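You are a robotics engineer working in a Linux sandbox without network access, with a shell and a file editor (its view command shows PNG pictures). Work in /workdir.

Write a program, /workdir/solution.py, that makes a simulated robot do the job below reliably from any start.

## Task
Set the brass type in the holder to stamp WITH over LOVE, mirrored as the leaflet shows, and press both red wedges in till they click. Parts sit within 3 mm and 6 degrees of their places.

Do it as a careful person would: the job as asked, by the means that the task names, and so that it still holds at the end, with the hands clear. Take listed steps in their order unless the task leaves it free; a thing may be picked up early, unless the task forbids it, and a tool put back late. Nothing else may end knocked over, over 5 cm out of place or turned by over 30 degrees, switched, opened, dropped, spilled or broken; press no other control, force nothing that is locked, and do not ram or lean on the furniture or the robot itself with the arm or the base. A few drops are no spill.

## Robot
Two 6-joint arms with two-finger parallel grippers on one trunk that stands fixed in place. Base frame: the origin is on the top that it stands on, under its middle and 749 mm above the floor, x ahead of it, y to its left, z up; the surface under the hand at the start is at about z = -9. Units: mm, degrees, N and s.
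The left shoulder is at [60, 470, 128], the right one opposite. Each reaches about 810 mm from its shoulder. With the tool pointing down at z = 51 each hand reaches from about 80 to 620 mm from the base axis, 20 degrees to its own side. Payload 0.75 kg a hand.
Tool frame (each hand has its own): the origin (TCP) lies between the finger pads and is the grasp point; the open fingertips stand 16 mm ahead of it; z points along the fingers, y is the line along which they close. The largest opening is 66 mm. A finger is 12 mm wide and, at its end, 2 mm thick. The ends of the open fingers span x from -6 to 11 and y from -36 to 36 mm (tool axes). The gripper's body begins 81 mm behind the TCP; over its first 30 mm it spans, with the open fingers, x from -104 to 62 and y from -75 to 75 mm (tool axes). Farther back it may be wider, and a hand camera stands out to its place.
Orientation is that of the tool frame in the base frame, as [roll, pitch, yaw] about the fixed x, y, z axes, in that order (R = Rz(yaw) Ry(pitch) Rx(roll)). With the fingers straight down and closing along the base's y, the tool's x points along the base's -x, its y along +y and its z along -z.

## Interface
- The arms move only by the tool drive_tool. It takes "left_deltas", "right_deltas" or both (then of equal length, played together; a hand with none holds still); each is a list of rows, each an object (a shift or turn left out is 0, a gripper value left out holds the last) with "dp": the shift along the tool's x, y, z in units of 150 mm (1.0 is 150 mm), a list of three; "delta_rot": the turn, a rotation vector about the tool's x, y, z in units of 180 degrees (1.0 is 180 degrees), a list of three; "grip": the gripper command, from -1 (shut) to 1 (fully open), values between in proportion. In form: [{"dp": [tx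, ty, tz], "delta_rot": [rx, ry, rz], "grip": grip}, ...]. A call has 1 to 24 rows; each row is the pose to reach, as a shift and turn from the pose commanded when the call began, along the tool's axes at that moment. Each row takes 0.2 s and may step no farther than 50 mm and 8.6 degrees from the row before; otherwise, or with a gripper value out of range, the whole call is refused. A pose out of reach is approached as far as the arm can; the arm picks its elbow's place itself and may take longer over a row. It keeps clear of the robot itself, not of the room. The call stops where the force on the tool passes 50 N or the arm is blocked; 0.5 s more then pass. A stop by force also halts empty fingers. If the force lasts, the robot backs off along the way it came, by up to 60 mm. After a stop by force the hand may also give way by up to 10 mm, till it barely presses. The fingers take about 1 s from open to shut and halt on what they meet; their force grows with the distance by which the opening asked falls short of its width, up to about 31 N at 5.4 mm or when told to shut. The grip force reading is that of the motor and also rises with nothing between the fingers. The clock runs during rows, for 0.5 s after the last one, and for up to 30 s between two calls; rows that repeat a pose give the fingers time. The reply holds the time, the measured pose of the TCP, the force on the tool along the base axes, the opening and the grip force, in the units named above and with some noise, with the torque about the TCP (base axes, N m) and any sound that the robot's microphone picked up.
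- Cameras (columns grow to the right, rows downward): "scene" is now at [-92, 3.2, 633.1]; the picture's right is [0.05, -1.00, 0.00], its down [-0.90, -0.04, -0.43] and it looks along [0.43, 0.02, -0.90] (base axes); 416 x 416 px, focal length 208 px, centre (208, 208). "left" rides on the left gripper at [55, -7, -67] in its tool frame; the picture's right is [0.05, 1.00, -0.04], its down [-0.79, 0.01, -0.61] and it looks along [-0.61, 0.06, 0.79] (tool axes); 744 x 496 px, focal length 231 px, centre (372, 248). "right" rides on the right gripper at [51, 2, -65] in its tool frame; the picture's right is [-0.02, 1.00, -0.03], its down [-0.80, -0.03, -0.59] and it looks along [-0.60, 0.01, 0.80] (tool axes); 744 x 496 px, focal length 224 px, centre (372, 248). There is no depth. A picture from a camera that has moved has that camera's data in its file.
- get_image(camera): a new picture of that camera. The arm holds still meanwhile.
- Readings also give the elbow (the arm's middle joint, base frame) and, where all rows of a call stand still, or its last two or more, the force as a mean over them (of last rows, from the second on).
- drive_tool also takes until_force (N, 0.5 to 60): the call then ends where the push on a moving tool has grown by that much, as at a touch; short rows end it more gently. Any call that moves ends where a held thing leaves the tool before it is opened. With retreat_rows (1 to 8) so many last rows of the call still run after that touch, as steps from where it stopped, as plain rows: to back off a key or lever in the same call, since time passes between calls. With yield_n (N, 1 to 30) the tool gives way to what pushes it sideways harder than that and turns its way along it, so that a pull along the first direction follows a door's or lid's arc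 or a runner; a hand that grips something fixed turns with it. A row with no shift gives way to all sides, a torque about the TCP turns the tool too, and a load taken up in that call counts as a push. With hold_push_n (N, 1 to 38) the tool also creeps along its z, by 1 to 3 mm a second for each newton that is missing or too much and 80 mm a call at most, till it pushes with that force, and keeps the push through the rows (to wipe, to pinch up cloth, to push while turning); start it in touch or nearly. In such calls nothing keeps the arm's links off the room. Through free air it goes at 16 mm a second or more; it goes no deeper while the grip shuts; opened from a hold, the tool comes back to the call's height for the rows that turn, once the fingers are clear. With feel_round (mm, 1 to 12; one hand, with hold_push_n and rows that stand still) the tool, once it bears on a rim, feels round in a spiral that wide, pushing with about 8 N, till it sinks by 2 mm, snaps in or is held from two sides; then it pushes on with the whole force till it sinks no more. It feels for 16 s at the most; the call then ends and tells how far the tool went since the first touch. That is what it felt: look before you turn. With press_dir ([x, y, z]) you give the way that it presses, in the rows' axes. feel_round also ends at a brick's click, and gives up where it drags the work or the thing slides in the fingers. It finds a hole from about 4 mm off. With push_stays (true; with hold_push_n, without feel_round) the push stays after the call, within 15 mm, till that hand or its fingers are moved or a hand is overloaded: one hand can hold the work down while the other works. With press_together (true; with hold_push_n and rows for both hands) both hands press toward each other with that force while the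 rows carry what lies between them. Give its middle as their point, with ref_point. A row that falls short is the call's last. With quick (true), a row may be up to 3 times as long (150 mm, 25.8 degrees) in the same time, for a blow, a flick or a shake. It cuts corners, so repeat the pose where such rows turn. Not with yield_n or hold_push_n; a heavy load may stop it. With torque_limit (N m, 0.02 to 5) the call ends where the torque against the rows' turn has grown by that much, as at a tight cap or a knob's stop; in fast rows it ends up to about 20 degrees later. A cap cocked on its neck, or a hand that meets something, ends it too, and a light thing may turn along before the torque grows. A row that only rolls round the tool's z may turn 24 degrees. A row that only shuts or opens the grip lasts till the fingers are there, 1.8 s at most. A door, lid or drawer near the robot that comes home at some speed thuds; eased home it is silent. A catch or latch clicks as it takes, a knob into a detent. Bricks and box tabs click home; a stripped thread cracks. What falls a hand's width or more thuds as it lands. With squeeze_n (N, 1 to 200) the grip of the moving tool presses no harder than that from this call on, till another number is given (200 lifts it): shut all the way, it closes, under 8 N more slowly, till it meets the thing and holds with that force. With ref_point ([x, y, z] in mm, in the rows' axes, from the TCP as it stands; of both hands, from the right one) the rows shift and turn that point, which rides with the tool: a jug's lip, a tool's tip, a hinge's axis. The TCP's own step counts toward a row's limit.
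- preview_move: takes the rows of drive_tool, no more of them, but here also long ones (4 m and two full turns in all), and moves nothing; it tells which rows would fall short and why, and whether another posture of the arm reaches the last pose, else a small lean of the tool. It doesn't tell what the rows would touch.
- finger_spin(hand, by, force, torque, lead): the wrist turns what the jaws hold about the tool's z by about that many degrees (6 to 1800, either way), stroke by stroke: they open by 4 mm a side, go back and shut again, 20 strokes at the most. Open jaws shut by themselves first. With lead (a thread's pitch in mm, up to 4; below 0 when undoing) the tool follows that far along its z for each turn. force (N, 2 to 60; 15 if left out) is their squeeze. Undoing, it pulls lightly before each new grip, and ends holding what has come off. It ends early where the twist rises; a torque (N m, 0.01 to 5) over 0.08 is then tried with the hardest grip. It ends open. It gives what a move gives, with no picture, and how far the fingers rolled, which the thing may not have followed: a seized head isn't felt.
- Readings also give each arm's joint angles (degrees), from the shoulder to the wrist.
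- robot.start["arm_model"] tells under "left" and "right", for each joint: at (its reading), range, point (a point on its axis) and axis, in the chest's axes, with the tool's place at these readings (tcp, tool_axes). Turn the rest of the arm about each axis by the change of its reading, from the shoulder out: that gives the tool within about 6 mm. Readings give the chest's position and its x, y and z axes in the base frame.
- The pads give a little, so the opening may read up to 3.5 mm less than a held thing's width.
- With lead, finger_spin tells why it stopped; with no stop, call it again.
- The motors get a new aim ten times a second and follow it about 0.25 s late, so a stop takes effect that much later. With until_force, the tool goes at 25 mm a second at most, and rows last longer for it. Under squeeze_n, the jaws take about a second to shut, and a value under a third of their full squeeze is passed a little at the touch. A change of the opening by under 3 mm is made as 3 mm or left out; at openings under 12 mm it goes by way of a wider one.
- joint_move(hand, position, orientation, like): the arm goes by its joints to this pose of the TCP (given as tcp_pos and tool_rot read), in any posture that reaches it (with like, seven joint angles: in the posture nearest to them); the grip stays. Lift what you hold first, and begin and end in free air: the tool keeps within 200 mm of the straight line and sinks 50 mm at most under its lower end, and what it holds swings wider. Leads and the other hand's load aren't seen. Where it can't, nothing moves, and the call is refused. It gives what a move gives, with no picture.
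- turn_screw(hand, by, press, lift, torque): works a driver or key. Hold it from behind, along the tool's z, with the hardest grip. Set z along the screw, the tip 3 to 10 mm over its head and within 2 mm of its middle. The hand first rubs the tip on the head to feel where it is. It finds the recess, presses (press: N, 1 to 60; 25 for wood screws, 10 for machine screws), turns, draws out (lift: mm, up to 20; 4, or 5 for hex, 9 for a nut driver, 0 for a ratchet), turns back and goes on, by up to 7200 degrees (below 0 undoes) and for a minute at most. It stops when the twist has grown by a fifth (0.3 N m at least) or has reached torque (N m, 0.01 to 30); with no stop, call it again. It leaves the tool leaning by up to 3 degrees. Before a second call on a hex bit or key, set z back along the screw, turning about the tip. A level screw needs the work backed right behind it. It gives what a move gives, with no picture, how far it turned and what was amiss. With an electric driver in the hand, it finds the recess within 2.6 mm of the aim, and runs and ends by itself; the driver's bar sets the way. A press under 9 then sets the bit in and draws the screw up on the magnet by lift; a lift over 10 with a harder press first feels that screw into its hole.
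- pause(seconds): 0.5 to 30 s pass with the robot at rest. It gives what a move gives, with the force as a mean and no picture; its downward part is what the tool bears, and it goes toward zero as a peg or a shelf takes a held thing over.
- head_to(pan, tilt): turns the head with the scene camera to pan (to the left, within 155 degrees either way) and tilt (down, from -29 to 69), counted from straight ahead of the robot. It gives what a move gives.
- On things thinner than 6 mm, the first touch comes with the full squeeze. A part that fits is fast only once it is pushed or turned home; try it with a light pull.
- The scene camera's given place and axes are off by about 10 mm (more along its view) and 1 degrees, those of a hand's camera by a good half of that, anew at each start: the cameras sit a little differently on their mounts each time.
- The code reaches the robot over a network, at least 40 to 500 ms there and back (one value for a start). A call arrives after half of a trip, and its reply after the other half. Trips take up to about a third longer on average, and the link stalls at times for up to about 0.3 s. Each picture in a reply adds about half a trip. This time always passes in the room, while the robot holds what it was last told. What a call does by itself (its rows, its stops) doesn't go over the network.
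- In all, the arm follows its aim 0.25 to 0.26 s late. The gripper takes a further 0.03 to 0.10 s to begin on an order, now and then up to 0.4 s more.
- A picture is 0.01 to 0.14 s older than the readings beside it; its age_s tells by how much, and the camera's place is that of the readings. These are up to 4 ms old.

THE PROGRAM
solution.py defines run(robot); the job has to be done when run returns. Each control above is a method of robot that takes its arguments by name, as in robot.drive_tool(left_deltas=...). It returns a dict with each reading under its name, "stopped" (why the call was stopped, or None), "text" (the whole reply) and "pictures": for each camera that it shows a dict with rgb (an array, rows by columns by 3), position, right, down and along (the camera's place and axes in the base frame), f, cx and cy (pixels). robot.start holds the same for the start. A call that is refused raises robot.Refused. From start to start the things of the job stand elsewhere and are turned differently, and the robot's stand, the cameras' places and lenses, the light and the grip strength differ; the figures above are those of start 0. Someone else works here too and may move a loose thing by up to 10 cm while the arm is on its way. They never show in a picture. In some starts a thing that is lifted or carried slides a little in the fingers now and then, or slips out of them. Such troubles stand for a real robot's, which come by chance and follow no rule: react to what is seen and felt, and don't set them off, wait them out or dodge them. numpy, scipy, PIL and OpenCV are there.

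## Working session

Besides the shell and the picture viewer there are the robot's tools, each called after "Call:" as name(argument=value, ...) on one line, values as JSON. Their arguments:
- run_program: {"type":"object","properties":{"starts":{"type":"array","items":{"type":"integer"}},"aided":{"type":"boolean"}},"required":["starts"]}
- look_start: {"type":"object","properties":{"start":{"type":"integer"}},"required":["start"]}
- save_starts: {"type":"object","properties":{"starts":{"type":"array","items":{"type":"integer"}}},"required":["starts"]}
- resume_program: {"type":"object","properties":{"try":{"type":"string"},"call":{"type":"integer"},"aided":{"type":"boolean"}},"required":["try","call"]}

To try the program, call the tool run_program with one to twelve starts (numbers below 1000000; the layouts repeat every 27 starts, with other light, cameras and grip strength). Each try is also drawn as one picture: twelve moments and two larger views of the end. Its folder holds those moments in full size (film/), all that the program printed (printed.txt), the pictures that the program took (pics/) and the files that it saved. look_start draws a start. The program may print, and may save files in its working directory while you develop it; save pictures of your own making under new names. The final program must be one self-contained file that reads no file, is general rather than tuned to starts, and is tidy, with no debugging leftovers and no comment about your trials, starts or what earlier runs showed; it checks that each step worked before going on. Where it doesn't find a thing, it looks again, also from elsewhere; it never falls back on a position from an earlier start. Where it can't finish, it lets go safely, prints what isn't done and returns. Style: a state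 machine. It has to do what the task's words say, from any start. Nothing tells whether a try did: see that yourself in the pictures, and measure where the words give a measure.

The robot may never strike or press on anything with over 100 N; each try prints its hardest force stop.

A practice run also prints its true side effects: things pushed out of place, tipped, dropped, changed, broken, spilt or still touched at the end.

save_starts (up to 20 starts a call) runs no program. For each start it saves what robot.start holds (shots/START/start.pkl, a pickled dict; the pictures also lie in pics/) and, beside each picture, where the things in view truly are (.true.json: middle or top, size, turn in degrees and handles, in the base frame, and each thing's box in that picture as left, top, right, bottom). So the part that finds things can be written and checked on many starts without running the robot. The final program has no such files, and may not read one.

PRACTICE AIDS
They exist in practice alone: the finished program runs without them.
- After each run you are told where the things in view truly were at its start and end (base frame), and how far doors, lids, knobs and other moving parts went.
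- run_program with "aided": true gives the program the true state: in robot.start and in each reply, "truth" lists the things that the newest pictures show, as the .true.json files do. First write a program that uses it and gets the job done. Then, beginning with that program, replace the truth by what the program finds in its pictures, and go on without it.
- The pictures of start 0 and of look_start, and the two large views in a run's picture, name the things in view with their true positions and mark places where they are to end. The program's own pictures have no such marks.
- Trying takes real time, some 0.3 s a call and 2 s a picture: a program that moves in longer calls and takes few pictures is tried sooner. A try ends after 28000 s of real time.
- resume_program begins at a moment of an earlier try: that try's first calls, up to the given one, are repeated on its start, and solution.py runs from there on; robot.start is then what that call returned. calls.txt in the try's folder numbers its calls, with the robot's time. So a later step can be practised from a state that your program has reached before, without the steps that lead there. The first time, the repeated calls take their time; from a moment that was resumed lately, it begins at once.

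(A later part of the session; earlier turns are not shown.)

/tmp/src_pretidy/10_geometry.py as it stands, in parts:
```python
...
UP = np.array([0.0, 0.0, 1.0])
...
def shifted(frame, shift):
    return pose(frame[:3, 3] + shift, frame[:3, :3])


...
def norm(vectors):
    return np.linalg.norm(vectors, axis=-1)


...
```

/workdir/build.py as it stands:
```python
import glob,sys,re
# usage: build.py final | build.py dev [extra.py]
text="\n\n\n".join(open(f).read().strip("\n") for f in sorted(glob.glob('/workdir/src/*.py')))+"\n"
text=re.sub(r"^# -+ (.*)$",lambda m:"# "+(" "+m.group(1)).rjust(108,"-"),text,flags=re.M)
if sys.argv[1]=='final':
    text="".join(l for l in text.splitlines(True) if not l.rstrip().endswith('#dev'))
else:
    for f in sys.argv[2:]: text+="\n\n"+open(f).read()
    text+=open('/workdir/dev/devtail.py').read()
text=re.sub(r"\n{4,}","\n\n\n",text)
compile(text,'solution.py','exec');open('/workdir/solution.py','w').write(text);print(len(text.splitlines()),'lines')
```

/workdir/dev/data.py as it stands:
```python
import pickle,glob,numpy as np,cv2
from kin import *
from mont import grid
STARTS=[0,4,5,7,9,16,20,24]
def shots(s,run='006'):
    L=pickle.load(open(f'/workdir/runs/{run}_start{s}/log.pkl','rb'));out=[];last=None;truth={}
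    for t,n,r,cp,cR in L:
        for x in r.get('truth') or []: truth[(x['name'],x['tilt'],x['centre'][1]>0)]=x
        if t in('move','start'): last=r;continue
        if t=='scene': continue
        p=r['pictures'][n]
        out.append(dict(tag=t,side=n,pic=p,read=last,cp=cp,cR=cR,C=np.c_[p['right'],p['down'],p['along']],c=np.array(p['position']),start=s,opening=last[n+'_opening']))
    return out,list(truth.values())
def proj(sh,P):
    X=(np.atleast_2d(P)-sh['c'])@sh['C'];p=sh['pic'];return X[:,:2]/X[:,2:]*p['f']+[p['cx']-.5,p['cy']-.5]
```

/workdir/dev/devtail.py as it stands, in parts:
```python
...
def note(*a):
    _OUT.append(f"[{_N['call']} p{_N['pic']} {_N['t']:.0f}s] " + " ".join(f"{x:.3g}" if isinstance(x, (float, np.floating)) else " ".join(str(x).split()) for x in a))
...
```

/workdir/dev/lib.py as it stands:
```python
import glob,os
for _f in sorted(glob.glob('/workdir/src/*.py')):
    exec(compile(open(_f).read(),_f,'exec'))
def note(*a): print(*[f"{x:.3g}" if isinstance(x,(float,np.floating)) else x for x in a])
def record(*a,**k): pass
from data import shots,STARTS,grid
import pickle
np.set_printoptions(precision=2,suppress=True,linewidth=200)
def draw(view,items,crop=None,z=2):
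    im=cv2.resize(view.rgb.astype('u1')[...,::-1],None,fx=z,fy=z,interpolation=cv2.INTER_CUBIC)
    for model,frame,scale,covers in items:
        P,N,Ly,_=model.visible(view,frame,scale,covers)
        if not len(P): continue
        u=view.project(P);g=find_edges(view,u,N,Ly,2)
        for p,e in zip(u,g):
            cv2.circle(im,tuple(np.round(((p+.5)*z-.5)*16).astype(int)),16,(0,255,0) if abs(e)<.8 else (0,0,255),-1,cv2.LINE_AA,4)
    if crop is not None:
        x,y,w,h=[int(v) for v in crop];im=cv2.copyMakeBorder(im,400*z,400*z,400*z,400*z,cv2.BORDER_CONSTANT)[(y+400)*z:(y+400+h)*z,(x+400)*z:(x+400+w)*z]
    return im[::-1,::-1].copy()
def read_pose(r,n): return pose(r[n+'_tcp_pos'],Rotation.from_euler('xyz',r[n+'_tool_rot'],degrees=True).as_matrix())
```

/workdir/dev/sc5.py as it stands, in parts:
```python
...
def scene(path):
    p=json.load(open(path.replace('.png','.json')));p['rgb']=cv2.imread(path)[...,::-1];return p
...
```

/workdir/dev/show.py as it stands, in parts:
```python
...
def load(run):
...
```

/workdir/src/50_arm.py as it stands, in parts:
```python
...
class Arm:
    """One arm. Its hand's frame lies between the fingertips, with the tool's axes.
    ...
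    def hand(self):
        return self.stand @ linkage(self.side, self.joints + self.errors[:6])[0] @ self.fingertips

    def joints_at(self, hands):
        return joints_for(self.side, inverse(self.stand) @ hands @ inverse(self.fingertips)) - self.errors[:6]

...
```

```bash
cd /workdir && grep -B7 -A12 "no longer where" runs/035_start122/notes.txt | cut -c1-170 | grep -v -E "calibration|holder 0|found [A-Z]"; cat > dev/x_stress.py <<'E'
_send, _RNG = Arm.send, []
def _stress(self, orders, **options):
    if not _RNG: _RNG.append(np.random.default_rng(int(abs(self.tool[0, 3]) * 1000)))
    rng = _RNG[0]
    moving = norm(orders[-1] - orders[0]) > 0.01
    if self.grip == 0 and self.opening > 8 and moving and self.opening < 32 and rng.random() < 0.008 * len(orders):
        k = int(rng.integers(3, len(orders)))
        if not _send(self, orders[:k - 2]): return False
        self.grip = 40.0; _send(self, orders[k - 2:k + 1])
        up = self.joints_at(shifted(self.hand, 22 * UP)) - self.joints
        self.grip = 40.0; _send(self, [self.order + up * s for s in (0.3, 0.7, 1)])
        self.grip = 0.0; _send(self, [self.order] * 4)
        self.stopped = "test drop"; note("DROPPED at", self.hand[:3, 3])
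        return False
    return _send(self, orders, **options)
Arm.send = _stress
E
python3 build.py dev dev/x_stress.py
```

```text
[158 p57 327s] STATE INSPECT
[160 p58 332s] found wedge 0.98 [ 379.94 -308.55 12.57] 1.51 [-0.01 0.01 1. ] 30
[160 p58 332s] STATE PLAN
[160 p58 332s] plan wedge right costs 0.0578 3.01 0 grasp z [-0.26 0. -0.97] to [323.89 89.97 12.33] [0. 0. 1.]
[160 p58 332s] STATE PICK
[163 p59 340s] track 0.99 [-0.04 -0.2 -1.07 0.56 -0.09 -0.19] ground 1.21
[165 p60 343s] track 0 [ 0. 0. 0. -0. -0. 0.] ground 1.21
[165 p60 343s] SETBACK the wedge is no longer where it was
[165 p60 343s] STATE RECOVER
[166 p60 346s] STATE CHOOSE
[166 p60 346s] STATE INSPECT
[168 p61 349s] found wedge 0.959 [ 370.32 -226.62 12.32] 1.41 [ 0. -0. 1.] 27.9
[168 p61 349s] STATE EXAMINE
[179 p66 375s] examined 5 0.15 [ 351.14 -260.59 40.22] [-0.65 -0.48 0.59]
[179 p66 375s] STATE CHOOSE
[179 p66 375s] STATE INSPECT
[181 p67 380s] found wedge 0.991 [ 370.33 -226.84 13.06] 2.21 [-0. -0. 1.] 27.6
2205 lines
```

Call:
run_program(starts=[40,41,42,43,44,45,46,47], aided=true)

```text
start 40: the program ran to its end; ended at 2013 s after 1026 calls; force stops 0; side effects: none; picture: runs/036_start40/film.png
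truly, at the start (base frame, mm): letter w type middle [297.0, 279.0, 14.0], turned -144.0 degrees; letter i type middle [106.0, -225.0, 14.0], turned -41.0 degrees; letter t type middle [190.0, 278.0, 14.0], turned -10.0 degrees; letter h type middle [219.0, 400.0, 14.0], turned 128.0 degrees; letter l type middle [309.0, 345.0, 14.0], turned -125.0 degrees; letter o type middle [43.0, -171.0, 14.0], turned -51.0 degrees; letter v type middle [77.0, -308.0, 14.0], turned 163.0 degrees; letter e type middle [40.0, -228.0, 14.0], turned -54.0 degrees; locking wedge middle [328.0, 42.0, 5.0], turned -49.0 degrees; locking wedge middle [160.0, -282.0, 13.0], turned -110.0 degrees; glue remover bottle middle [457.0, 495.0, 109.0], turned -31.0 degrees; framed proof middle [435.0, -310.0, 44.0], turned -106.0 degrees; wooden type tray middle [257.0, 314.0, 1.0], turned -103.0 degrees; letter a type middle [214.0, 324.0, 12.0], turned -103.0 degrees; letter n type middle [283.0, 235.0, 14.0], turned -103.0 degrees; wooden type tray middle [90.0, -223.0, 1.0], turned -81.0 degrees
truly, at the end (base frame, mm): letter w type middle [241.0, 26.0, 21.0], turned -91.0 degrees; letter i type middle [241.0, 48.0, 21.0], turned 89.0 degrees; letter t type middle [242.0, 65.0, 21.0], turned -91.0 degrees; letter h type middle [242.0, 88.0, 21.0], turned 89.0 degrees; letter l type middle [189.0, 21.0, 21.0], turned -91.0 degrees; letter o type middle [190.0, 43.0, 21.0], turned 89.0 degrees; letter v type middle [191.0, 68.0, 21.0], turned -91.0 degrees; letter e type middle [191.0, 92.0, 21.0], turned -91.0 degrees; locking wedge middle [191.0, 111.0, 21.0], turned 90.0 degrees; locking wedge middle [242.0, 110.0, 21.0], turned 89.0 degrees; glue remover bottle middle [457.0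, 495.0, 109.0], turned -31.0 degrees; letter a type middle [214.0, 324.0, 12.0], turned -103.0 degrees; wooden type tray middle [257.0, 314.0, 1.0], turned -103.0 degrees; framed proof middle [435.0, -310.0, 44.0], turned -106.0 degrees; letter n type middle [280.0, 225.0, 14.0], turned -100.0 degrees; wooden type tray middle [90.0, -223.0, 1.0], turned -81.0 degrees
INSERT: the left arm was stopped: test drop
PUT_DOWN: the left arm was stopped: test drop
INSERT: the right arm was stopped: test drop
PICK: the right arm was stopped: test drop
INSERT: the left arm was stopped: test drop
PICK: the right arm was stopped: test drop
INSERT: the right arm was stopped: test drop
INSERT: the left arm was stopped: test drop
PUT_DOWN: the right arm was stopped: test drop
PICK: the fingers didn't get round the L
PUT_DOWN: the right arm was stopped: test drop
PUT_DOWN: the right arm was stopped: test drop
INSERT: the right arm was stopped: test drop
INSERT: the left arm was stopped: test drop
INSERT: the left arm was stopped: test drop
INSERT: the left arm was stopped: test drop
EXAMINE: the right hand has no clear path
INSPECT: the right hand has no clear path
PUT_DOWN: the right arm was stopped: test drop
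PUT_DOWN: the left arm was stopped: test drop
PUT_DOWN: the left arm was stopped: test drop
INSERT: the left arm was stopped: test drop
[1026 p351 2013s] cpu 131

start 41: the program ran to its end; ended at 1123 s after 517 calls; force stops 0; side effects: none; picture: runs/036_start41/film.png
truly, at the start (base frame, mm): letter w type middle [340.0, 358.0, 14.0], turned -16.0 degrees; letter i type middle [344.0, -267.0, 14.0], turned -177.0 degrees; letter t type middle [303.0, 401.0, 14.0], turned -157.0 degrees; letter h type middle [294.0, -329.0, 14.0], turned -116.0 degrees; letter l type middle [273.0, -288.0, 14.0], turned -69.0 degrees; letter o type middle [263.0, -179.0, 14.0], turned 174.0 degrees; letter v type middle [227.0, 379.0, 14.0], turned 145.0 degrees; letter e type middle [278.0, 235.0, 14.0], turned -166.0 degrees; locking wedge middle [376.0, 25.0, 6.0], turned -83.0 degrees; locking wedge middle [380.0, -304.0, 13.0], turned -150.0 degrees; glue remover bottle middle [515.0, 457.0, 110.0], turned -101.0 degrees; glue bottle middle [405.0, 560.0, 84.0], turned 78.0 degrees; wooden type tray middle [315.0, -262.0, 2.0], turned -72.0 degrees; framed proof middle [593.0, -324.0, 46.0], turned -117.0 degrees; wooden type tray middle [303.0, 328.0, 2.0], turned -76.0 degrees; letter a type middle [262.0, 318.0, 14.0], turned -76.0 degrees
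truly, at the end (base frame, mm): letter w type middle [325.0, 14.0, 22.0], turned -87.0 degrees; letter i type middle [324.0, 35.0, 22.0], turned 93.0 degrees; letter t type middle [324.0, 52.0, 22.0], turned -87.0 degrees; letter h type middle [323.0, 73.0, 22.0], turned 93.0 degrees; letter l type middle [277.0, 7.0, 22.0], turned -87.0 degrees; letter o type middle [276.0, 27.0, 22.0], turned -87.0 degrees; letter v type middle [276.0, 52.0, 22.0], turned -87.0 degrees; letter e type middle [275.0, 73.0, 22.0], turned -87.0 degrees; locking wedge middle [322.0, 94.0, 21.0], turned 93.0 degrees; locking wedge middle [273.0, 92.0, 21.0], turned 93.0 degrees; glue bottle middle [405.0, 560.0, 84.0], turned 78.0 degrees; letter a type middle [262.0, 318.0, 14.0], turned -76.0 degrees; glue remover bottle middle [515.0, 457.0, 110.0], turned -101.0 degrees; wooden type tray middle [303.0, 328.0, 2.0], turned -76.0 degrees; letter n type middle [362.0, 264.0, 15.0], turned -76.0 degrees; wooden type tray middle [315.0, -262.0, 2.0], turned -72.0 degrees
INSERT: the left arm was stopped: test drop
PICK: the left arm was stopped: test drop
PICK: the left arm was stopped: test drop
INSERT: the left arm was stopped: test drop
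INSERT: the right arm was stopped: test drop
PICK: the right arm was stopped: test drop
INSERT: the right arm was stopped: test drop
[517 p173 1123s] cpu 48.1

start 42: the program ran to its end; ended at 733 s after 407 calls; force stops 0; side effects: none; picture: runs/036_start42/film.png
truly, at the start (base frame, mm): letter w type middle [335.0, 303.0, 10.0], turned -154.0 degrees; letter i type middle [378.0, -285.0, 10.0], turned 148.0 degrees; letter t type middle [283.0, -191.0, 10.0], turned -24.0 degrees; letter h type middle [262.0, 365.0, 10.0], turned 134.0 degrees; letter l type middle [324.0, 346.0, 10.0], turned -51.0 degrees; letter o type middle [260.0, 205.0, 10.0], turned -160.0 degrees; letter v type middle [290.0, -364.0, 10.0], turned 170.0 degrees; letter e type middle [299.0, -282.0, 10.0], turned -162.0 degrees; locking wedge middle [364.0, 17.0, 1.0], turned -157.0 degrees; locking wedge middle [367.0, -366.0, 9.0], turned 99.0 degrees; letter f type middle [367.0, -206.0, 11.0], turned -88.0 degrees; glue bottle middle [150.0, -220.0, 80.0], turned -131.0 degrees; letter n type middle [325.0, 214.0, 11.0], turned -95.0 degrees; wooden type tray middle [326.0, -281.0, -1.0], turned -88.0 degrees; letter a type middle [244.0, 294.0, 11.0], turned -95.0 degrees; wooden type tray middle [288.0, 291.0, -1.0], turned -95.0 degrees
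truly, at the end (base frame, mm): letter w type middle [316.0, -16.0, 16.0], turned -91.0 degrees; letter i type middle [316.0, 4.0, 16.0], turned 89.0 degrees; letter t type middle [316.0, 19.0, 16.0], turned -91.0 degrees; letter h type middle [317.0, 40.0, 16.0], turned 89.0 degrees; letter l type middle [271.0, -20.0, 16.0], turned -91.0 degrees; letter o type middle [271.0, 0.0, 16.0], turned 89.0 degrees; letter v type middle [271.0, 22.0, 16.0], turned -91.0 degrees; letter e type middle [272.0, 43.0, 16.0], turned -90.0 degrees; locking wedge middle [317.0, 59.0, 15.0], turned 90.0 degrees; locking wedge middle [272.0, 60.0, 15.0], turned -91.0 degrees; letter a type middle [244.0, 294.0, 11.0], turned -95.0 degrees; wooden type tray middle [288.0, 291.0, -1.0], turned -95.0 degrees; wooden type tray middle [326.0, -281.0, -1.0], turned -88.0 degrees; glue bottle middle [150.0, -220.0, 80.0], turned -131.0 degrees; letter n type middle [325.0, 214.0, 11.0], turned -95.0 degrees; framed proof middle [517.0, -329.0, 44.0], turned -91.0 degrees
INSERT: the right arm was stopped: test drop
INSERT: the right arm was stopped: test drop
INSERT: the right arm was stopped: test drop
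PRESS: the left arm was stopped: test drop
INSERT: the left arm was stopped: test drop
[407 p139 733s] cpu 36

start 43: the program ran to its end; ended at 999 s after 406 calls; force stops 0; side effects: none; picture: runs/036_start43/film.png
truly, at the start (base frame, mm): letter w type middle [345.0, 324.0, 10.0], turned 50.0 degrees; letter i type middle [321.0, -229.0, 10.0], turned 166.0 degrees; letter t type middle [234.0, 404.0, 10.0], turned 119.0 degrees; letter h type middle [217.0, -324.0, 10.0], turned -102.0 degrees; letter l type middle [350.0, 423.0, 10.0], turned 43.0 degrees; letter o type middle [253.0, 278.0, 10.0], turned 175.0 degrees; letter v type middle [211.0, -141.0, 10.0], turned 124.0 degrees; letter e type middle [229.0, -198.0, 10.0], turned -175.0 degrees; locking wedge middle [121.0, 71.0, 1.0], turned 177.0 degrees; locking wedge middle [330.0, -282.0, 10.0], turned 39.0 degrees; glue remover bottle middle [524.0, 478.0, 105.0], turned -22.0 degrees; wooden type tray middle [290.0, 346.0, -2.0], turned -84.0 degrees; letter a type middle [244.0, 341.0, 11.0], turned -84.0 degrees; letter n type middle [346.0, 271.0, 9.0], turned -84.0 degrees; wooden type tray middle [268.0, -222.0, -2.0], turned -85.0 degrees; framed proof middle [609.0, -210.0, 45.0], turned -147.0 degrees
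truly, at the end (base frame, mm): letter w type middle [315.0, 31.0, 18.0], turned -84.0 degrees; letter i type middle [313.0, 54.0, 22.0], turned 97.0 degrees; letter t type middle [234.0, 404.0, 10.0], turned 119.0 degrees; letter h type middle [217.0, -324.0, 10.0], turned -102.0 degrees; letter l type middle [350.0, 423.0, 10.0], turned 43.0 degrees; letter o type middle [253.0, 278.0, 10.0], turned 175.0 degrees; letter v type middle [211.0, -141.0, 10.0], turned 124.0 degrees; letter e type middle [211.0, -250.0, 10.0], turned -176.0 degrees; locking wedge middle [121.0, 71.0, 1.0], turned 177.0 degrees; locking wedge middle [330.0, -282.0, 10.0], turned 39.0 degrees; letter a type middle [244.0, 341.0, 11.0], turned -84.0 degrees; wooden type tray middle [290.0, 346.0, -2.0], turned -84.0 degrees; glue remover bottle middle [524.0, 478.0, 105.0], turned -22.0 degrees; letter n type middle [346.0, 271.0, 9.0], turned -84.0 degrees; wooden type tray middle [268.0, -222.0, -2.0], turned -85.0 degrees; letter f type middle [308.0, -139.0, 10.0], turned -85.0 degrees
INSERT: the right arm was stopped: test drop
SEARCH: the left arm was stopped: stopped in row 19 (left hand): the arm was blocked (upper arm on something outside); the commanded pose is now the measured one
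SEARCH: the left arm was stopped: stopped in row 16 (left hand): the arm was blocked; the commanded pose is now the measured one
PLAN: no grasp brings the I to its place
EXAMINE: the left hand has no clear path
EXAMINE: the left hand has no clear path
EXAMINE: the left hand has no clear path
EXAMINE: the left hand has no clear path
EXAMINE: the left hand has no clear path
EXAMINE: the left hand has no clear path
Not done: the I of line 1.
Not done: the T of line 1.
Not done: the H of line 1.
Not done: the wedge of line 1.
Not done: the L of line 2.
Not done: the O of line 2.
Not done: the V of line 2.
Not done: the E of line 2.
Not done: the wedge of line 2.
[406 p158 999s] cpu 68.4

start 44: the program ran to its end; ended at 587 s after 259 calls; force stops 0; side effects: none; picture: runs/036_start44/film.png
truly, at the start (base frame, mm): letter w type middle [295.0, 269.0, 13.0], turned 167.0 degrees; letter i type middle [325.0, -278.0, 13.0], turned -81.0 degrees; letter t type middle [163.0, 212.0, 13.0], turned 123.0 degrees; letter h type middle [254.0, -231.0, 13.0], turned -11.0 degrees; letter l type middle [250.0, -287.0, 13.0], turned 102.0 degrees; letter o type middle [209.0, 377.0, 13.0], turned -154.0 degrees; letter v type middle [239.0, -348.0, 13.0], turned 154.0 degrees; letter e type middle [306.0, -375.0, 13.0], turned 134.0 degrees; locking wedge middle [442.0, 202.0, 4.0], turned -21.0 degrees; locking wedge middle [320.0, 340.0, 12.0], turned -32.0 degrees; letter f type middle [340.0, -222.0, 12.0], turned -94.0 degrees; letter n type middle [265.0, 207.0, 12.0], turned -107.0 degrees; wooden type tray middle [289.0, -292.0, 0.0], turned -94.0 degrees; wooden type tray middle [242.0, 290.0, 0.0], turned -107.0 degrees; letter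 a type middle [198.0, 303.0, 12.0], turned -107.0 degrees; type setting leaflet middle [607.0, -12.0, 136.0], turned -91.0 degrees
truly, at the end (base frame, mm): letter w type middle [363.0, -49.0, 21.0], turned -91.0 degrees; letter i type middle [363.0, -19.0, 15.0], turned -75.0 degrees; letter t type middle [163.0, 212.0, 13.0], turned 123.0 degrees; letter h type middle [254.0, -231.0, 13.0], turned -11.0 degrees; letter l type middle [250.0, -287.0, 13.0], turned 102.0 degrees; letter o type middle [209.0, 377.0, 13.0], turned -154.0 degrees; letter v type middle [239.0, -348.0, 13.0], turned 154.0 degrees; letter e type middle [306.0, -375.0, 13.0], turned 134.0 degrees; locking wedge middle [442.0, 202.0, 4.0], turned -21.0 degrees; locking wedge middle [320.0, 340.0, 12.0], turned -32.0 degrees; glue bottle middle [389.0, 525.0, 82.0], turned -10.0 degrees; letter a type middle [198.0, 303.0, 12.0], turned -107.0 degrees; wooden type tray middle [289.0, -292.0, 0.0], turned -94.0 degrees; wooden type tray middle [242.0, 290.0, 0.0], turned -107.0 degrees; letter f type middle [340.0, -222.0, 12.0], turned -94.0 degrees; letter n type middle [265.0, 207.0, 12.0], turned -107.0 degrees
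INSERT: the right arm was stopped: test drop
INSERT: the right arm was stopped: test drop
PICK: the left arm was stopped: test drop
INSERT: the left arm was stopped: stopped in row 6 (left hand): the held thing left the tool; the commanded pose is now the measured one
INSPECT: no hand can look there
INSPECT: no hand can look there
PLAN: no grasp brings the I to its place
INSPECT: no hand can look there
INSPECT: no hand can look there
INSPECT: no hand can look there
Not done: the I of line 1.
Not done: the T of line 1.
Not done: the H of line 1.
Not done: the wedge of line 1.
Not done: the L of line 2.
Not done: the O of line 2.
Not done: the V of line 2.
Not done: the E of line 2.
Not done: the wedge of line 2.
[259 p89 587s] cpu 39.7

start 45: the program ran to its end; ended at 2219 s after 947 calls; force stops 0; side effects: none; picture: runs/036_start45/film.png
truly, at the start (base frame, mm): letter w type middle [315.0, 341.0, 15.0], turned 107.0 degrees; letter i type middle [291.0, -251.0, 15.0], turned 164.0 degrees; letter t type middle [208.0, -140.0, 15.0], turned -95.0 degrees; letter h type middle [267.0, 384.0, 15.0], turned 67.0 degrees; letter l type middle [223.0, -206.0, 15.0], turned -137.0 degrees; letter o type middle [255.0, 277.0, 15.0], turned 142.0 degrees; letter v type middle [199.0, -306.0, 15.0], turned -156.0 degrees; letter e type middle [343.0, 389.0, 15.0], turned -113.0 degrees; locking wedge middle [225.0, 150.0, 6.0], turned -12.0 degrees; locking wedge middle [306.0, -291.0, 14.0], turned -61.0 degrees; glue bottle middle [438.0, -197.0, 84.0], turned 47.0 degrees; type setting leaflet middle [532.0, 134.0, 136.0], turned -92.0 degrees; letter f type middle [292.0, -154.0, 14.0], turned -90.0 degrees; letter n type middle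 [323.0, 256.0, 15.0], turned -100.0 degrees; wooden type tray middle [249.0, -226.0, 2.0], turned -90.0 degrees; glue bottle middle [464.0, -359.0, 84.0], turned 51.0 degrees
truly, at the end (base frame, mm): letter w type middle [328.0, 9.0, 22.0], turned -89.0 degrees; letter i type middle [329.0, 31.0, 22.0], turned 91.0 degrees; letter t type middle [328.0, 48.0, 22.0], turned -89.0 degrees; letter h type middle [328.0, 70.0, 22.0], turned -89.0 degrees; letter l type middle [278.0, 3.0, 22.0], turned -89.0 degrees; letter o type middle [278.0, 25.0, 22.0], turned 91.0 degrees; letter v type middle [278.0, 50.0, 22.0], turned -89.0 degrees; letter e type middle [278.0, 72.0, 22.0], turned -89.0 degrees; locking wedge middle [328.0, 92.0, 22.0], turned 89.0 degrees; locking wedge middle [278.0, 91.0, 22.0], turned 91.0 degrees; glue bottle middle [464.0, -359.0, 84.0], turned 51.0 degrees; letter a type middle [251.0, 341.0, 15.0], turned -100.0 degrees; wooden type tray middle [293.0, 334.0, 2.0], turned -100.0 degrees; letter n type middle [323.0, 256.0, 15.0], turned -100.0 degrees; glue bottle middle [438.0, -197.0, 84.0], turned 47.0 degrees; wooden type tray middle [249.0, -226.0, 2.0], turned -90.0 degrees
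INSERT: the left arm was stopped: test drop
INSERT: the right arm was stopped: test drop
PICK: the right arm was stopped: test drop
PUT_DOWN: the right arm was stopped: test drop
PICK: the right arm was stopped: test drop
INSERT: the right arm was stopped: test drop
INSERT: the left arm was stopped: test drop
PUT_DOWN: the right arm was stopped: test drop
PICK: the left arm was stopped: test drop
INSERT: the left arm was stopped: test drop
PICK: the right arm was stopped: test drop
INSERT: the left arm was stopped: test drop
INSERT: the left arm was stopped: test drop
INSERT: the left arm was stopped: test drop
PUT_DOWN: the left arm was stopped: test drop
INSERT: the left arm was stopped: test drop
[947 p332 2219s] cpu 133

start 46: the program ran to its end; ended at 1026 s after 495 calls; force stops 0; side effects: none; picture: runs/036_start46/film.png
truly, at the start (base frame, mm): letter w type middle [355.0, 316.0, 11.0], turned 5.0 degrees; letter i type middle [282.0, -187.0, 11.0], turned -117.0 degrees; letter t type middle [267.0, 231.0, 11.0], turned 66.0 degrees; letter h type middle [261.0, 382.0, 11.0], turned 132.0 degrees; letter l type middle [261.0, -267.0, 11.0], turned -15.0 degrees; letter o type middle [136.0, -229.0, 11.0], turned -170.0 degrees; letter v type middle [239.0, -74.0, 11.0], turned 49.0 degrees; letter e type middle [190.0, -131.0, 11.0], turned -146.0 degrees; locking wedge middle [489.0, 273.0, 2.0], turned -116.0 degrees; locking wedge middle [353.0, 391.0, 10.0], turned -120.0 degrees; letter f type middle [310.0, -135.0, 11.0], turned -117.0 degrees; wooden type tray middle [234.0, -177.0, -1.0], turned -117.0 degrees; letter n type middle [363.0, 225.0, 12.0], turned -93.0 degrees; letter a type middle [271.0, 303.0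, 12.0], turned -93.0 degrees; type setting leaflet middle [624.0, 38.0, 122.0], turned -98.0 degrees; wooden type tray middle [319.0, 300.0, -1.0], turned -93.0 degrees
truly, at the end (base frame, mm): letter w type middle [381.0, -9.0, 18.0], turned -97.0 degrees; letter i type middle [383.0, 12.0, 18.0], turned 83.0 degrees; letter t type middle [385.0, 28.0, 18.0], turned -97.0 degrees; letter h type middle [388.0, 48.0, 18.0], turned 83.0 degrees; letter l type middle [333.0, -8.0, 18.0], turned -97.0 degrees; letter o type middle [336.0, 12.0, 18.0], turned -97.0 degrees; letter v type middle [338.0, 36.0, 18.0], turned -97.0 degrees; letter e type middle [341.0, 57.0, 18.0], turned -97.0 degrees; locking wedge middle [343.0, 74.0, 17.0], turned 83.0 degrees; locking wedge middle [390.0, 69.0, 17.0], turned -96.0 degrees; glue bottle middle [413.0, 539.0, 81.0], turned -118.0 degrees; letter a type middle [271.0, 303.0, 12.0], turned -93.0 degrees; glue remover bottle middle [525.0, 434.0, 107.0], turned 16.0 degrees; wooden type tray middle [319.0, 300.0, -1.0], turned -93.0 degrees; letter n type middle [363.0, 225.0, 12.0], turned -93.0 degrees; framed proof middle [552.0, -371.0, 46.0], turned -77.0 degrees
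INSERT: the right arm was stopped: stopped in row 7 (right hand): the held thing left the tool; the commanded pose is now the measured one
PICK: the right arm was stopped: test drop
INSERT: the right arm was stopped: test drop
PICK: the left arm was stopped: test drop
PICK: the right arm was stopped: test drop
INSERT: the right arm was stopped: test drop
PUT_DOWN: the left arm was stopped: test drop
PICK: the fingers didn't get round the E
[495 p171 1026s] cpu 47.9

start 47: the program ran to its end; ended at 1903 s after 846 calls; force stops 0; side effects: none; picture: runs/036_start47/film.png
truly, at the start (base frame, mm): letter w type middle [323.0, 259.0, 8.0], turned 55.0 degrees; letter i type middle [336.0, -319.0, 8.0], turned -43.0 degrees; letter t type middle [288.0, -212.0, 8.0], turned -49.0 degrees; letter h type middle [219.0, -322.0, 8.0], turned -66.0 degrees; letter l type middle [263.0, -258.0, 8.0], turned -33.0 degrees; letter o type middle [358.0, 339.0, 8.0], turned 153.0 degrees; letter v type middle [263.0, 317.0, 8.0], turned 136.0 degrees; letter e type middle [250.0, 174.0, 8.0], turned -2.0 degrees; locking wedge middle [188.0, -91.0, -1.0], turned -34.0 degrees; locking wedge middle [314.0, -396.0, 7.0], turned 125.0 degrees; letter n type middle [337.0, 178.0, 7.0], turned -98.0 degrees; wooden type tray middle [301.0, 257.0, -5.0], turned -98.0 degrees; type setting leaflet middle [564.0, 59.0, 124.0], turned -92.0 degrees; letter a type middle [254.0, 263.0, 8.0], turned -98.0 degrees; letter f type middle [389.0, -249.0, 8.0], turned -116.0 degrees; wooden type tray middle [315.0, -294.0, -5.0], turned -116.0 degrees
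truly, at the end (base frame, mm): letter w type middle [360.0, -50.0, 15.0], turned -91.0 degrees; letter i type middle [361.0, -28.0, 15.0], turned 89.0 degrees; letter t type middle [362.0, -11.0, 15.0], turned -91.0 degrees; letter h type middle [362.0, 11.0, 15.0], turned 89.0 degrees; letter l type middle [311.0, -55.0, 15.0], turned -91.0 degrees; letter o type middle [311.0, -33.0, 15.0], turned -91.0 degrees; letter v type middle [311.0, -8.0, 15.0], turned -91.0 degrees; letter e type middle [312.0, 16.0, 15.0], turned -92.0 degrees; locking wedge middle [312.0, 34.0, 14.0], turned 88.0 degrees; locking wedge middle [362.0, 33.0, 14.0], turned -91.0 degrees; glue remover bottle middle [437.0, 476.0, 103.0], turned -15.0 degrees; wooden type tray middle [315.0, -294.0, -5.0], turned -116.0 degrees; letter a type middle [254.0, 263.0, 8.0], turned -98.0 degrees; wooden type tray middle [301.0, 257.0, -5.0], turned -98.0 degrees; letter f type middle [389.0, -249.0, 8.0], turned -116.0 degrees; framed proof middle [569.0, -371.0, 43.0], turned -145.0 degrees
PUT_DOWN: the left arm was stopped: test drop
INSERT: the right arm was stopped: test drop
INSERT: the right arm was stopped: test drop
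PUT_DOWN: the right arm was stopped: test drop
PUT_DOWN: the right arm was stopped: test drop
PUT_DOWN: the right arm was stopped: test drop
INSERT: the left arm was stopped: test drop
INSERT: the right arm was stopped: test drop
PICK: the right arm was stopped: test drop
INSERT: the right arm was stopped: test drop
INSERT: the right arm was stopped: test drop
PICK: the fingers didn't get round the L
PUT_DOWN: the right arm was stopped: test drop
[846 p293 1903s] cpu 113
```

```bash
cd /workdir && python3 build.py dev && python3 dev/verdict.py 036 | grep -v "shift at release"
```

```text
2187 lines
036_start40 OK  [1026 p351 2013s] cpu 131 snaps 2 ['28.5', '29.0'] picks 37 search 17
     [53 p19 109s] SETBACK the left arm was stopped: test drop
     [87 p31 184s] SETBACK the left arm was stopped: test drop
     [222 p79 418s] SETBACK the right arm was stopped: test drop
     [239 p84 444s] SETBACK the right arm was stopped: test drop
     [312 p106 585s] SETBACK the left arm was stopped: test drop
     [360 p122 682s] SETBACK the right arm was stopped: test drop
     [379 p128 714s] SETBACK the right arm was stopped: test drop
     [431 p145 832s] SETBACK the left arm was stopped: test drop
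     [480 p163 945s] SETBACK the right arm was stopped: test drop
     [506 p173 1005s] SETBACK the fingers didn't get round the L
     [537 p184 1074s] SETBACK the right arm was stopped: test drop
     [543 p184 1084s] SETBACK the right arm was stopped: test drop
     [651 p224 1300s] SETBACK the right arm was stopped: test drop
     [675 p231 1342s] SETBACK the left arm was stopped: test drop
     [694 p237 1378s] SETBACK the left arm was stopped: test drop
     [732 p251 1438s] SETBACK the left arm was stopped: test drop
     [772 p265 1515s] SETBACK the right hand has no clear path
     [773 p265 1518s] SETBACK the right hand has no clear path
     [833 p285 1626s] SETBACK the right arm was stopped: test drop
     [865 p296 1698s] REPLY drive_tool None | ["left joints allow a turn about the tool's z of: [180.0, -160.0]", 'heard: thud']
     [867 p296 1701s] SETBACK the left arm was stopped: test drop
     [928 p319 1831s] SETBACK the left arm was stopped: test drop
     [970 p334 1898s] SETBACK the left arm was stopped: test drop
036_start41 OK  [517 p173 1123s] cpu 48.1 snaps 2 ['18.2', '17.5'] picks 20 search 7
     [107 p37 248s] SETBACK the left arm was stopped: test drop
     [123 p42 278s] SETBACK the left arm was stopped: test drop
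     [140 p47 309s] SETBACK the left arm was stopped: test drop
     [162 p55 352s] SETBACK the left arm was stopped: test drop
     [187 p63 401s] SETBACK the right arm was stopped: test drop
     [208 p68 455s] SETBACK the right arm was stopped: test drop
     [279 p92 603s] SETBACK the right arm was stopped: test drop
036_start42 OK  [407 p139 733s] cpu 36 snaps 2 ['12.8', '10.2'] picks 15 search 4
     [80 p28 167s] SETBACK the right arm was stopped: test drop
     [121 p43 232s] SETBACK the right arm was stopped: test drop
     [189 p67 345s] SETBACK the right arm was stopped: test drop
     [240 p83 446s] SETBACK the left arm was stopped: test drop
     [271 p91 500s] SETBACK the left arm was stopped: test drop
036_start43 FAIL [406 p158 999s] cpu 68.4 snaps 0 [] picks 2 search 32
     [84 p29 180s] SETBACK the right arm was stopped: test drop
     [177 p64 432s] REPLY drive_tool stopped in row 19 (left hand): the arm was blocked (upper arm on something outside); the commanded pose is now the measured one | ["left j
     [177 p64 432s] SETBACK the left arm was stopped: stopped in row 19 (left hand): the arm was blocked (upper arm on something outside); the commanded pose is now the measur
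     [269 p100 664s] REPLY drive_tool stopped in row 16 (left hand): the arm was blocked; the commanded pose is now the measured one | ["left joints allow a turn about the too
     [269 p100 664s] SETBACK the left arm was stopped: stopped in row 16 (left hand): the arm was blocked; the commanded pose is now the measured one
     [287 p107 698s] SETBACK no grasp brings the I to its place
     [346 p133 848s] SETBACK the left hand has no clear path
     [358 p138 877s] SETBACK the left hand has no clear path
     [369 p143 904s] SETBACK the left hand has no clear path
     [381 p148 934s] SETBACK the left hand has no clear path
     [393 p153 964s] SETBACK the left hand has no clear path
     [404 p158 992s] SETBACK the left hand has no clear path
     TRUTH BAD [array([ 23., 359., 728., 121.]), array([174., 421., 109., 333.])]
036_start44 FAIL [259 p89 587s] cpu 39.7 snaps 0 [] picks 5 search 26
     [83 p29 174s] SETBACK the right arm was stopped: test drop
     [107 p37 216s] SETBACK the right arm was stopped: test drop
     [128 p42 257s] SETBACK the left arm was stopped: test drop
     [144 p48 284s] SETBACK the left arm was stopped: stopped in row 6 (left hand): the held thing left the tool; the commanded pose is now the measured one
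     [248 p87 559s] SETBACK no hand can look there
     [249 p87 562s] SETBACK no hand can look there
     [254 p89 573s] SETBACK no grasp brings the I to its place
     [255 p89 577s] SETBACK no hand can look there
     [256 p89 579s] SETBACK no hand can look there
     [257 p89 581s] SETBACK no hand can look there
     TRUTH BAD [array([ 31., 306., 452., 472.]), array([665., 726.,  72., 715.])]
036_start45 OK  [947 p332 2219s] cpu 133 snaps 2 ['18.4', '9.2'] picks 35 search 20
     [64 p22 166s] SETBACK the left arm was stopped: test drop
     [130 p46 297s] SETBACK the right arm was stopped: test drop
     [188 p68 447s] SETBACK the right arm was stopped: test drop
     [248 p90 607s] SETBACK the right arm was stopped: test drop
     [379 p137 920s] SETBACK the right arm was stopped: test drop
     [399 p143 962s] SETBACK the right arm was stopped: test drop
     [433 p154 1050s] SETBACK the left arm was stopped: test drop
     [569 p201 1358s] SETBACK the right arm was stopped: test drop
     [610 p215 1438s] SETBACK the left arm was stopped: test drop
     [633 p223 1482s] SETBACK the left arm was stopped: test drop
     [652 p228 1525s] SETBACK the right arm was stopped: test drop
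     [726 p254 1694s] SETBACK the left arm was stopped: test drop
     [757 p265 1771s] SETBACK the left arm was stopped: test drop
     [792 p277 1850s] SETBACK the left arm was stopped: test drop
     [830 p290 1932s] SETBACK the left arm was stopped: test drop
     [910 p320 2131s] SETBACK the left arm was stopped: test drop
036_start46 OK  [495 p171 1026s] cpu 47.9 snaps 2 ['13.1', '8.8'] picks 19 search 7
     [156 p58 320s] SETBACK minor: caught wedge 3
     [188 p68 379s] SETBACK the right arm was stopped: stopped in row 7 (right hand): the held thing left the tool; the commanded pose is now the measured one
     [205 p73 408s] SETBACK the right arm was stopped: test drop
     [247 p88 492s] SETBACK the right arm was stopped: test drop
     [291 p102 584s] SETBACK the left arm was stopped: test drop
     [308 p107 616s] SETBACK the right arm was stopped: test drop
     [361 p124 731s] SETBACK the right arm was stopped: test drop
     [393 p135 812s] SETBACK the left arm was stopped: test drop
     [407 p140 842s] SETBACK the fingers didn't get round the E
036_start47 OK  [846 p293 1903s] cpu 113 snaps 2 ['15.7', '11.1'] picks 30 search 13
     [60 p19 154s] SETBACK the left arm was stopped: test drop
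     [121 p40 274s] SETBACK the right arm was stopped: test drop
     [194 p67 408s] SETBACK the right arm was stopped: test drop
     [201 p67 423s] SETBACK the right arm was stopped: test drop
     [235 p78 510s] SETBACK the right arm was stopped: test drop
     [267 p89 588s] SETBACK the right arm was stopped: test drop
     [289 p96 634s] SETBACK the left arm was stopped: test drop
     [355 p121 789s] SETBACK the right arm was stopped: test drop
     [452 p157 1010s] SETBACK the right arm was stopped: test drop
     [508 p173 1134s] SETBACK the right arm was stopped: test drop
     [556 p191 1231s] SETBACK the right arm was stopped: test drop
     [580 p201 1295s] SETBACK the fingers didn't get round the L
     [641 p222 1453s] SETBACK the right arm was stopped: test drop
```

```bash
cd /workdir && awk '/DROPPED/{f=1} f' runs/036_start43/notes.txt | cut -c1-150 | grep -v -E "calibration|holder 0|found [A-HJ-VX-Z]|found wedge|STATE (CHOOSE|RECOVER|PLAN)|sync" | head -64; cd dev; python3 show.py 036_start43 f30 f31 f32 f33 f34 f35
```

```text
[84 p29 180s] DROPPED at [315.23 52.19 73.36]
[84 p29 180s] SETBACK the right arm was stopped: test drop
[85 p29 182s] STATE SEARCH
[89 p30 193s] found W 0.893 [319.18 28.75 16.12] 3.87 [-0. -0. 1.] -83.7
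[89 p30 193s] STATE SEARCH
[91 p31 200s] found W 0.927 [319.34 29.2 16.01] 3.64 [-0.01 0. 1. ] -83.7
[91 p31 200s] STATE SEARCH
[94 p32 208s] found W 0.863 [317.98 30.36 18.16] 5.24 [ 0.04 -0.01 1. ] -84.2
[94 p32 208s] stray [901.33 44.43 12.93]
[94 p32 208s] STATE SEARCH
[97 p33 217s] stray [ 170.97 -152.25 12.93]
[97 p33 217s] stray [ 368.68 -321.1 12.93]
[97 p33 217s] stray [ 718.49 -210.66 12.93]
[97 p33 217s] stray [ 785.01 -163.71 12.93]
[97 p33 217s] STATE INSPECT
[99 p34 221s] STATE EXAMINE
[111 p39 252s] examined 5 0.289 [ 208.2 -130.48 12.84] [ 0.95 0.29 -0.15]
[111 p39 252s] STATE INSPECT
[113 p40 258s] STATE EXAMINE
[124 p45 286s] examined 5 0.513 [ 373.1 -344.95 -7.75] [ 0.11 -0.14 0.98]
[124 p45 286s] STATE SEARCH
[127 p46 298s] stray [ 778.45 -150.07 12.93]
[127 p46 298s] stray [ 710.54 -196.27 12.93]
[127 p46 298s] stray [ 369.6 -292.73 12.93]
[127 p46 298s] STATE SEARCH
[130 p47 306s] stray [ 173.89 -254.22 12.93]
[130 p47 306s] stray [211.13 261.47 12.93]
[130 p47 306s] stray [375.09 235.79 12.93]
[130 p47 306s] stray [204.01 392.35 12.93]
[130 p47 306s] stray [993.23 205.33 12.93]
[130 p47 306s] STATE INSPECT
[132 p48 309s] STATE EXAMINE
[145 p53 342s] examined 5 0.877 [ 212.47 -251.82 10.94] [-0.06 -0.01 1. ]
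[145 p53 342s] STATE SEARCH
[148 p54 351s] STATE SEARCH
[151 p55 359s] stray [508.06 469.15 12.93]
[151 p55 359s] stray [579.76 475.11 12.93]
[151 p55 359s] STATE SEARCH
[153 p56 363s] found W 0.877 [321.26 27.54 14.08] 1.43 [-0.03 0. 1. ] -83.6
[153 p56 363s] stray [ 632.86 -236.07 12.93]
[153 p56 363s] stray [ 993.73 -283.78 12.93]
[153 p56 363s] stray [951.63 64.01 12.93]
[153 p56 363s] STATE SEARCH
[155 p57 366s] found W 0.931 [318.66 29.73 16.81] 4.28 [ 0.02 -0. 1. ] -83.6
[155 p57 366s] stray [ 626.25 -228.48 12.93]
[155 p57 366s] stray [ 785.96 -306.57 12.93]
[155 p57 366s] STATE SEARCH
[157 p58 370s] stray [507.43 472.46 12.93]
[157 p58 370s] stray [583.23 508.14 12.93]
[157 p58 370s] STATE SEARCH
[160 p59 379s] found I 0.791 [ 313.62 -138.43 3.19] -9.3 [-0. -0.03 1. ] 94.8
[160 p59 379s] stray [ 172.4 -130.93 12.93]
[160 p59 379s] stray [ 182.56 -126.02 12.93]
[160 p59 379s] stray [ 370.68 -316.19 12.93]
[160 p59 379s] stray [221.52 171.79 12.93]
[160 p59 379s] stray [222.09 227.74 12.93]
[160 p59 379s] stray [549.23 613.96 12.93]
[160 p59 379s] stray [ 765.06 -171.71 12.93]
[160 p59 379s] STATE SEARCH
[163 p60 387s] stray [524.2 460.09 12.93]
[163 p60 387s] stray [575.16 476.58 12.93]
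[163 p60 387s] STATE SEARCH
[166 p61 394s] stray [ 175.82 -157.55 12.93]
[166 p61 394s] STATE SEARCH
```

View /tmp/m.png

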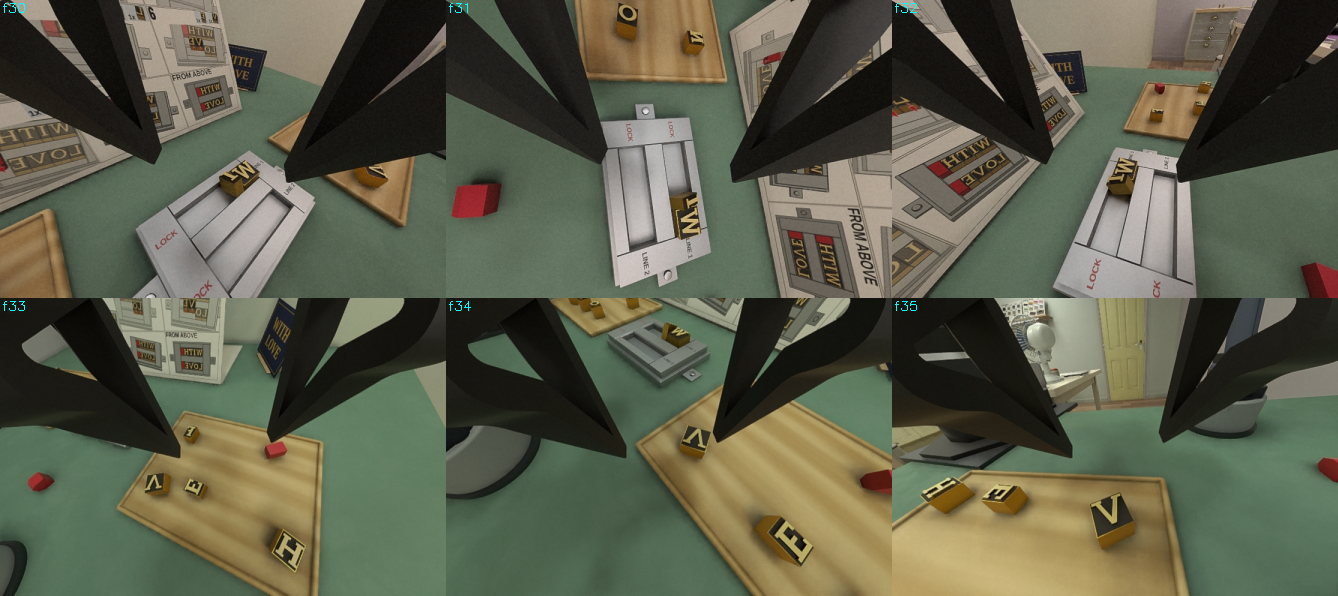

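```bash
cd /workdir/dev && cat > p3.py <<'E'
from lib import *
L=pickle.load(open('/workdir/runs/036_start43/log.pkl','rb'))
C={m['call']:m for m in L if m['kind']=='call'}
for c in (175,176,177,178,267,268,269,270):
    r=C[c]['reply'];print(c,C[c]['name'],r.get('left_tcp_pos'),r.get('left_joint angles'),r.get('left_elbow'),r.get('left_force'))
E
python3 p3.py; grep overview ../runs/036_start43/notes.txt; cd ..; awk '/left the tool/{f=1} f' runs/036_start44/notes.txt | cut -c1-150 | grep -v -E "calibration|holder 0|found [A-HJ-Z]|found wedge|STATE (CHOOSE|RECOVER|PLAN)|sync" | awk '!/stray/ || /stray \[ ?[1-5]/' | head -40;cd dev; python3 show.py 036_start44 f49 f50 f51 f52 f53 f54
```

```text
175 get_image None None None None
176 drive_tool [284.9, 453.1, 284.8] [5.3, -23.8, 0.0, 102.7, -1.2, 101.7, 5.7] [-5.9, 476.0, 427.2] [-6.0, -0.3, -6.7]
177 drive_tool [166.0, 398.4, 144.4] [29.6, -45.3, 0.0, 142.4, 2.9, 82.4, 123.5] [-89.0, 555.0, 381.0] [0.4, 2.6, -1.3]
178 drive_tool [189.5, 405.0, 180.9] [23.9, -42.8, 0.0, 134.4, 2.0, 87.0, 94.8] [-85.9, 535.1, 389.0] [-3.0, 1.1, -6.5]
267 get_image None None None None
268 drive_tool [285.0, 452.5, 284.9] [5.5, -23.7, 0.0, 102.5, -1.1, 101.9, 6.1] [-6.1, 476.0, 427.2] [-5.7, -1.0, -5.6]
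269 drive_tool [289.6, 401.2, 258.4] [32.0, -43.0, 0.0, 126.4, -19.9, 68.0, 94.3] [-77.0, 554.8, 388.1] [1.9, -1.0, -3.0]
270 drive_tool [281.6, 434.5, 279.8] [23.8, -41.3, 0.0, 119.3, -16.8, 78.8, 69.7] [-80.0, 532.1, 392.9] [-3.4, 1.9, -7.4]
[6 p1 9s] overview [275. 75.] [array([ 256.46, -210.43], dtype=float32), array([282.66, 359.75], dtype=float32)] [array([110.95, 84.29]), array([ 327.57, -275.81])] [680. 515.]
[144 p48 284s] REPLY drive_tool stopped in row 6 (left hand): the held thing left the tool; the commanded pose is now the measured one | ["left joints
[144 p48 284s] SETBACK the left arm was stopped: stopped in row 6 (left hand): the held thing left the tool; the commanded pose is now the measured on
[145 p48 286s] STATE SEARCH
[148 p49 290s] stray [363.05 -14.92 14.91]
[148 p49 290s] STATE INSPECT
[150 p50 296s] STATE EXAMINE
[162 p55 327s] examined 5 0.598 [358.27 -41.39 17.76] [-0.16 -0.7 -0.69]
[162 p55 327s] STATE SEARCH
[164 p56 332s] stray [358.65 -9.79 14.91]
[164 p56 332s] STATE SEARCH
[166 p57 335s] STATE SEARCH
[168 p58 338s] stray [359.75 -10.62 14.91]
[168 p58 338s] STATE SEARCH
[171 p59 350s] STATE SEARCH
[175 p60 359s] found I 0.856 [ 241.29 -226.17 4.38] -8.38 [-0.02 0.01 1. ] 169
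[175 p60 359s] stray [264.58 191.03 14.91]
[175 p60 359s] STATE SEARCH
[177 p61 363s] stray [362.44 -11.59 14.91]
[177 p61 363s] stray [257.17 197.31 14.91]
[177 p61 363s] STATE SEARCH
[179 p62 366s] stray [362.4 -12.77 14.91]
[179 p62 366s] STATE SEARCH
[180 p62 372s] surprise right [-2.04 2.34 1.21 0.04 0.18 0.13]
[182 p63 375s] stray [358.11 -2.63 14.91]
[182 p63 375s] STATE SEARCH
[186 p64 385s] STATE SEARCH
[189 p65 393s] STATE SEARCH
[192 p66 401s] STATE SEARCH
[195 p67 408s] stray [365.46 -8.21 14.91]
[195 p67 408s] STATE SEARCH
[197 p67 415s] path left 0.524 269
[199 p68 419s] STATE SEARCH
[199 p68 419s] path left 0.524 270
[200 p68 424s] path right 0.52 269
[202 p69 429s] STATE SEARCH
[202 p69 429s] path right 0.52 270
[205 p70 438s] STATE SEARCH
[209 p71 449s] STATE SEARCH
[213 p72 461s] stray [357.97 -10.86 14.91]
[213 p72 461s] STATE SEARCH
```

View /tmp/m.png

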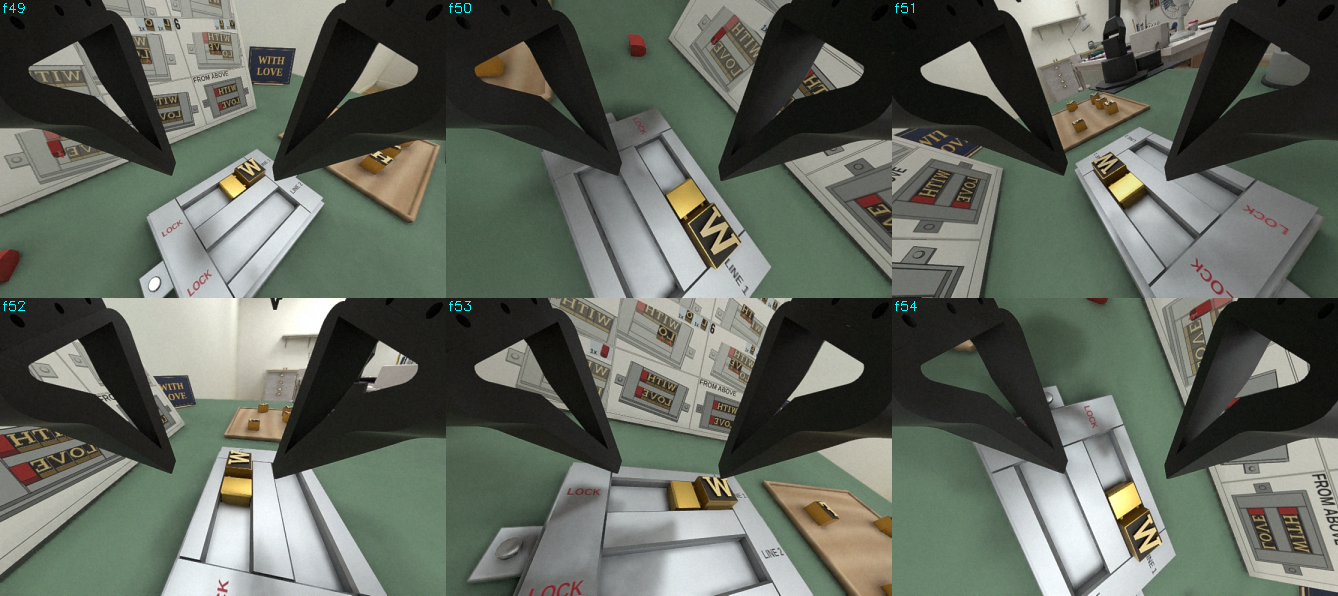

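```bash
cd /workdir && ls runs/036_start43/pics | grep scene; python3 -c "
import cv2,glob
f=sorted(glob.glob('runs/036_start43/pics/*scene.png'))[-1]
a=cv2.resize(cv2.imread(f),None,fx=1.5,fy=1.5)
g=sorted(glob.glob('runs/036_start43/film/*.png'));print(len(g));b=cv2.imread(g[5]);b=cv2.resize(b,None,fx=624/b.shape[0],fy=624/b.shape[0])
cv2.imwrite('/tmp/m1.png',cv2.hconcat([a,b]))"
```

```text
000_scene.json
000_scene.png
007_scene.json
007_scene.png
12
```

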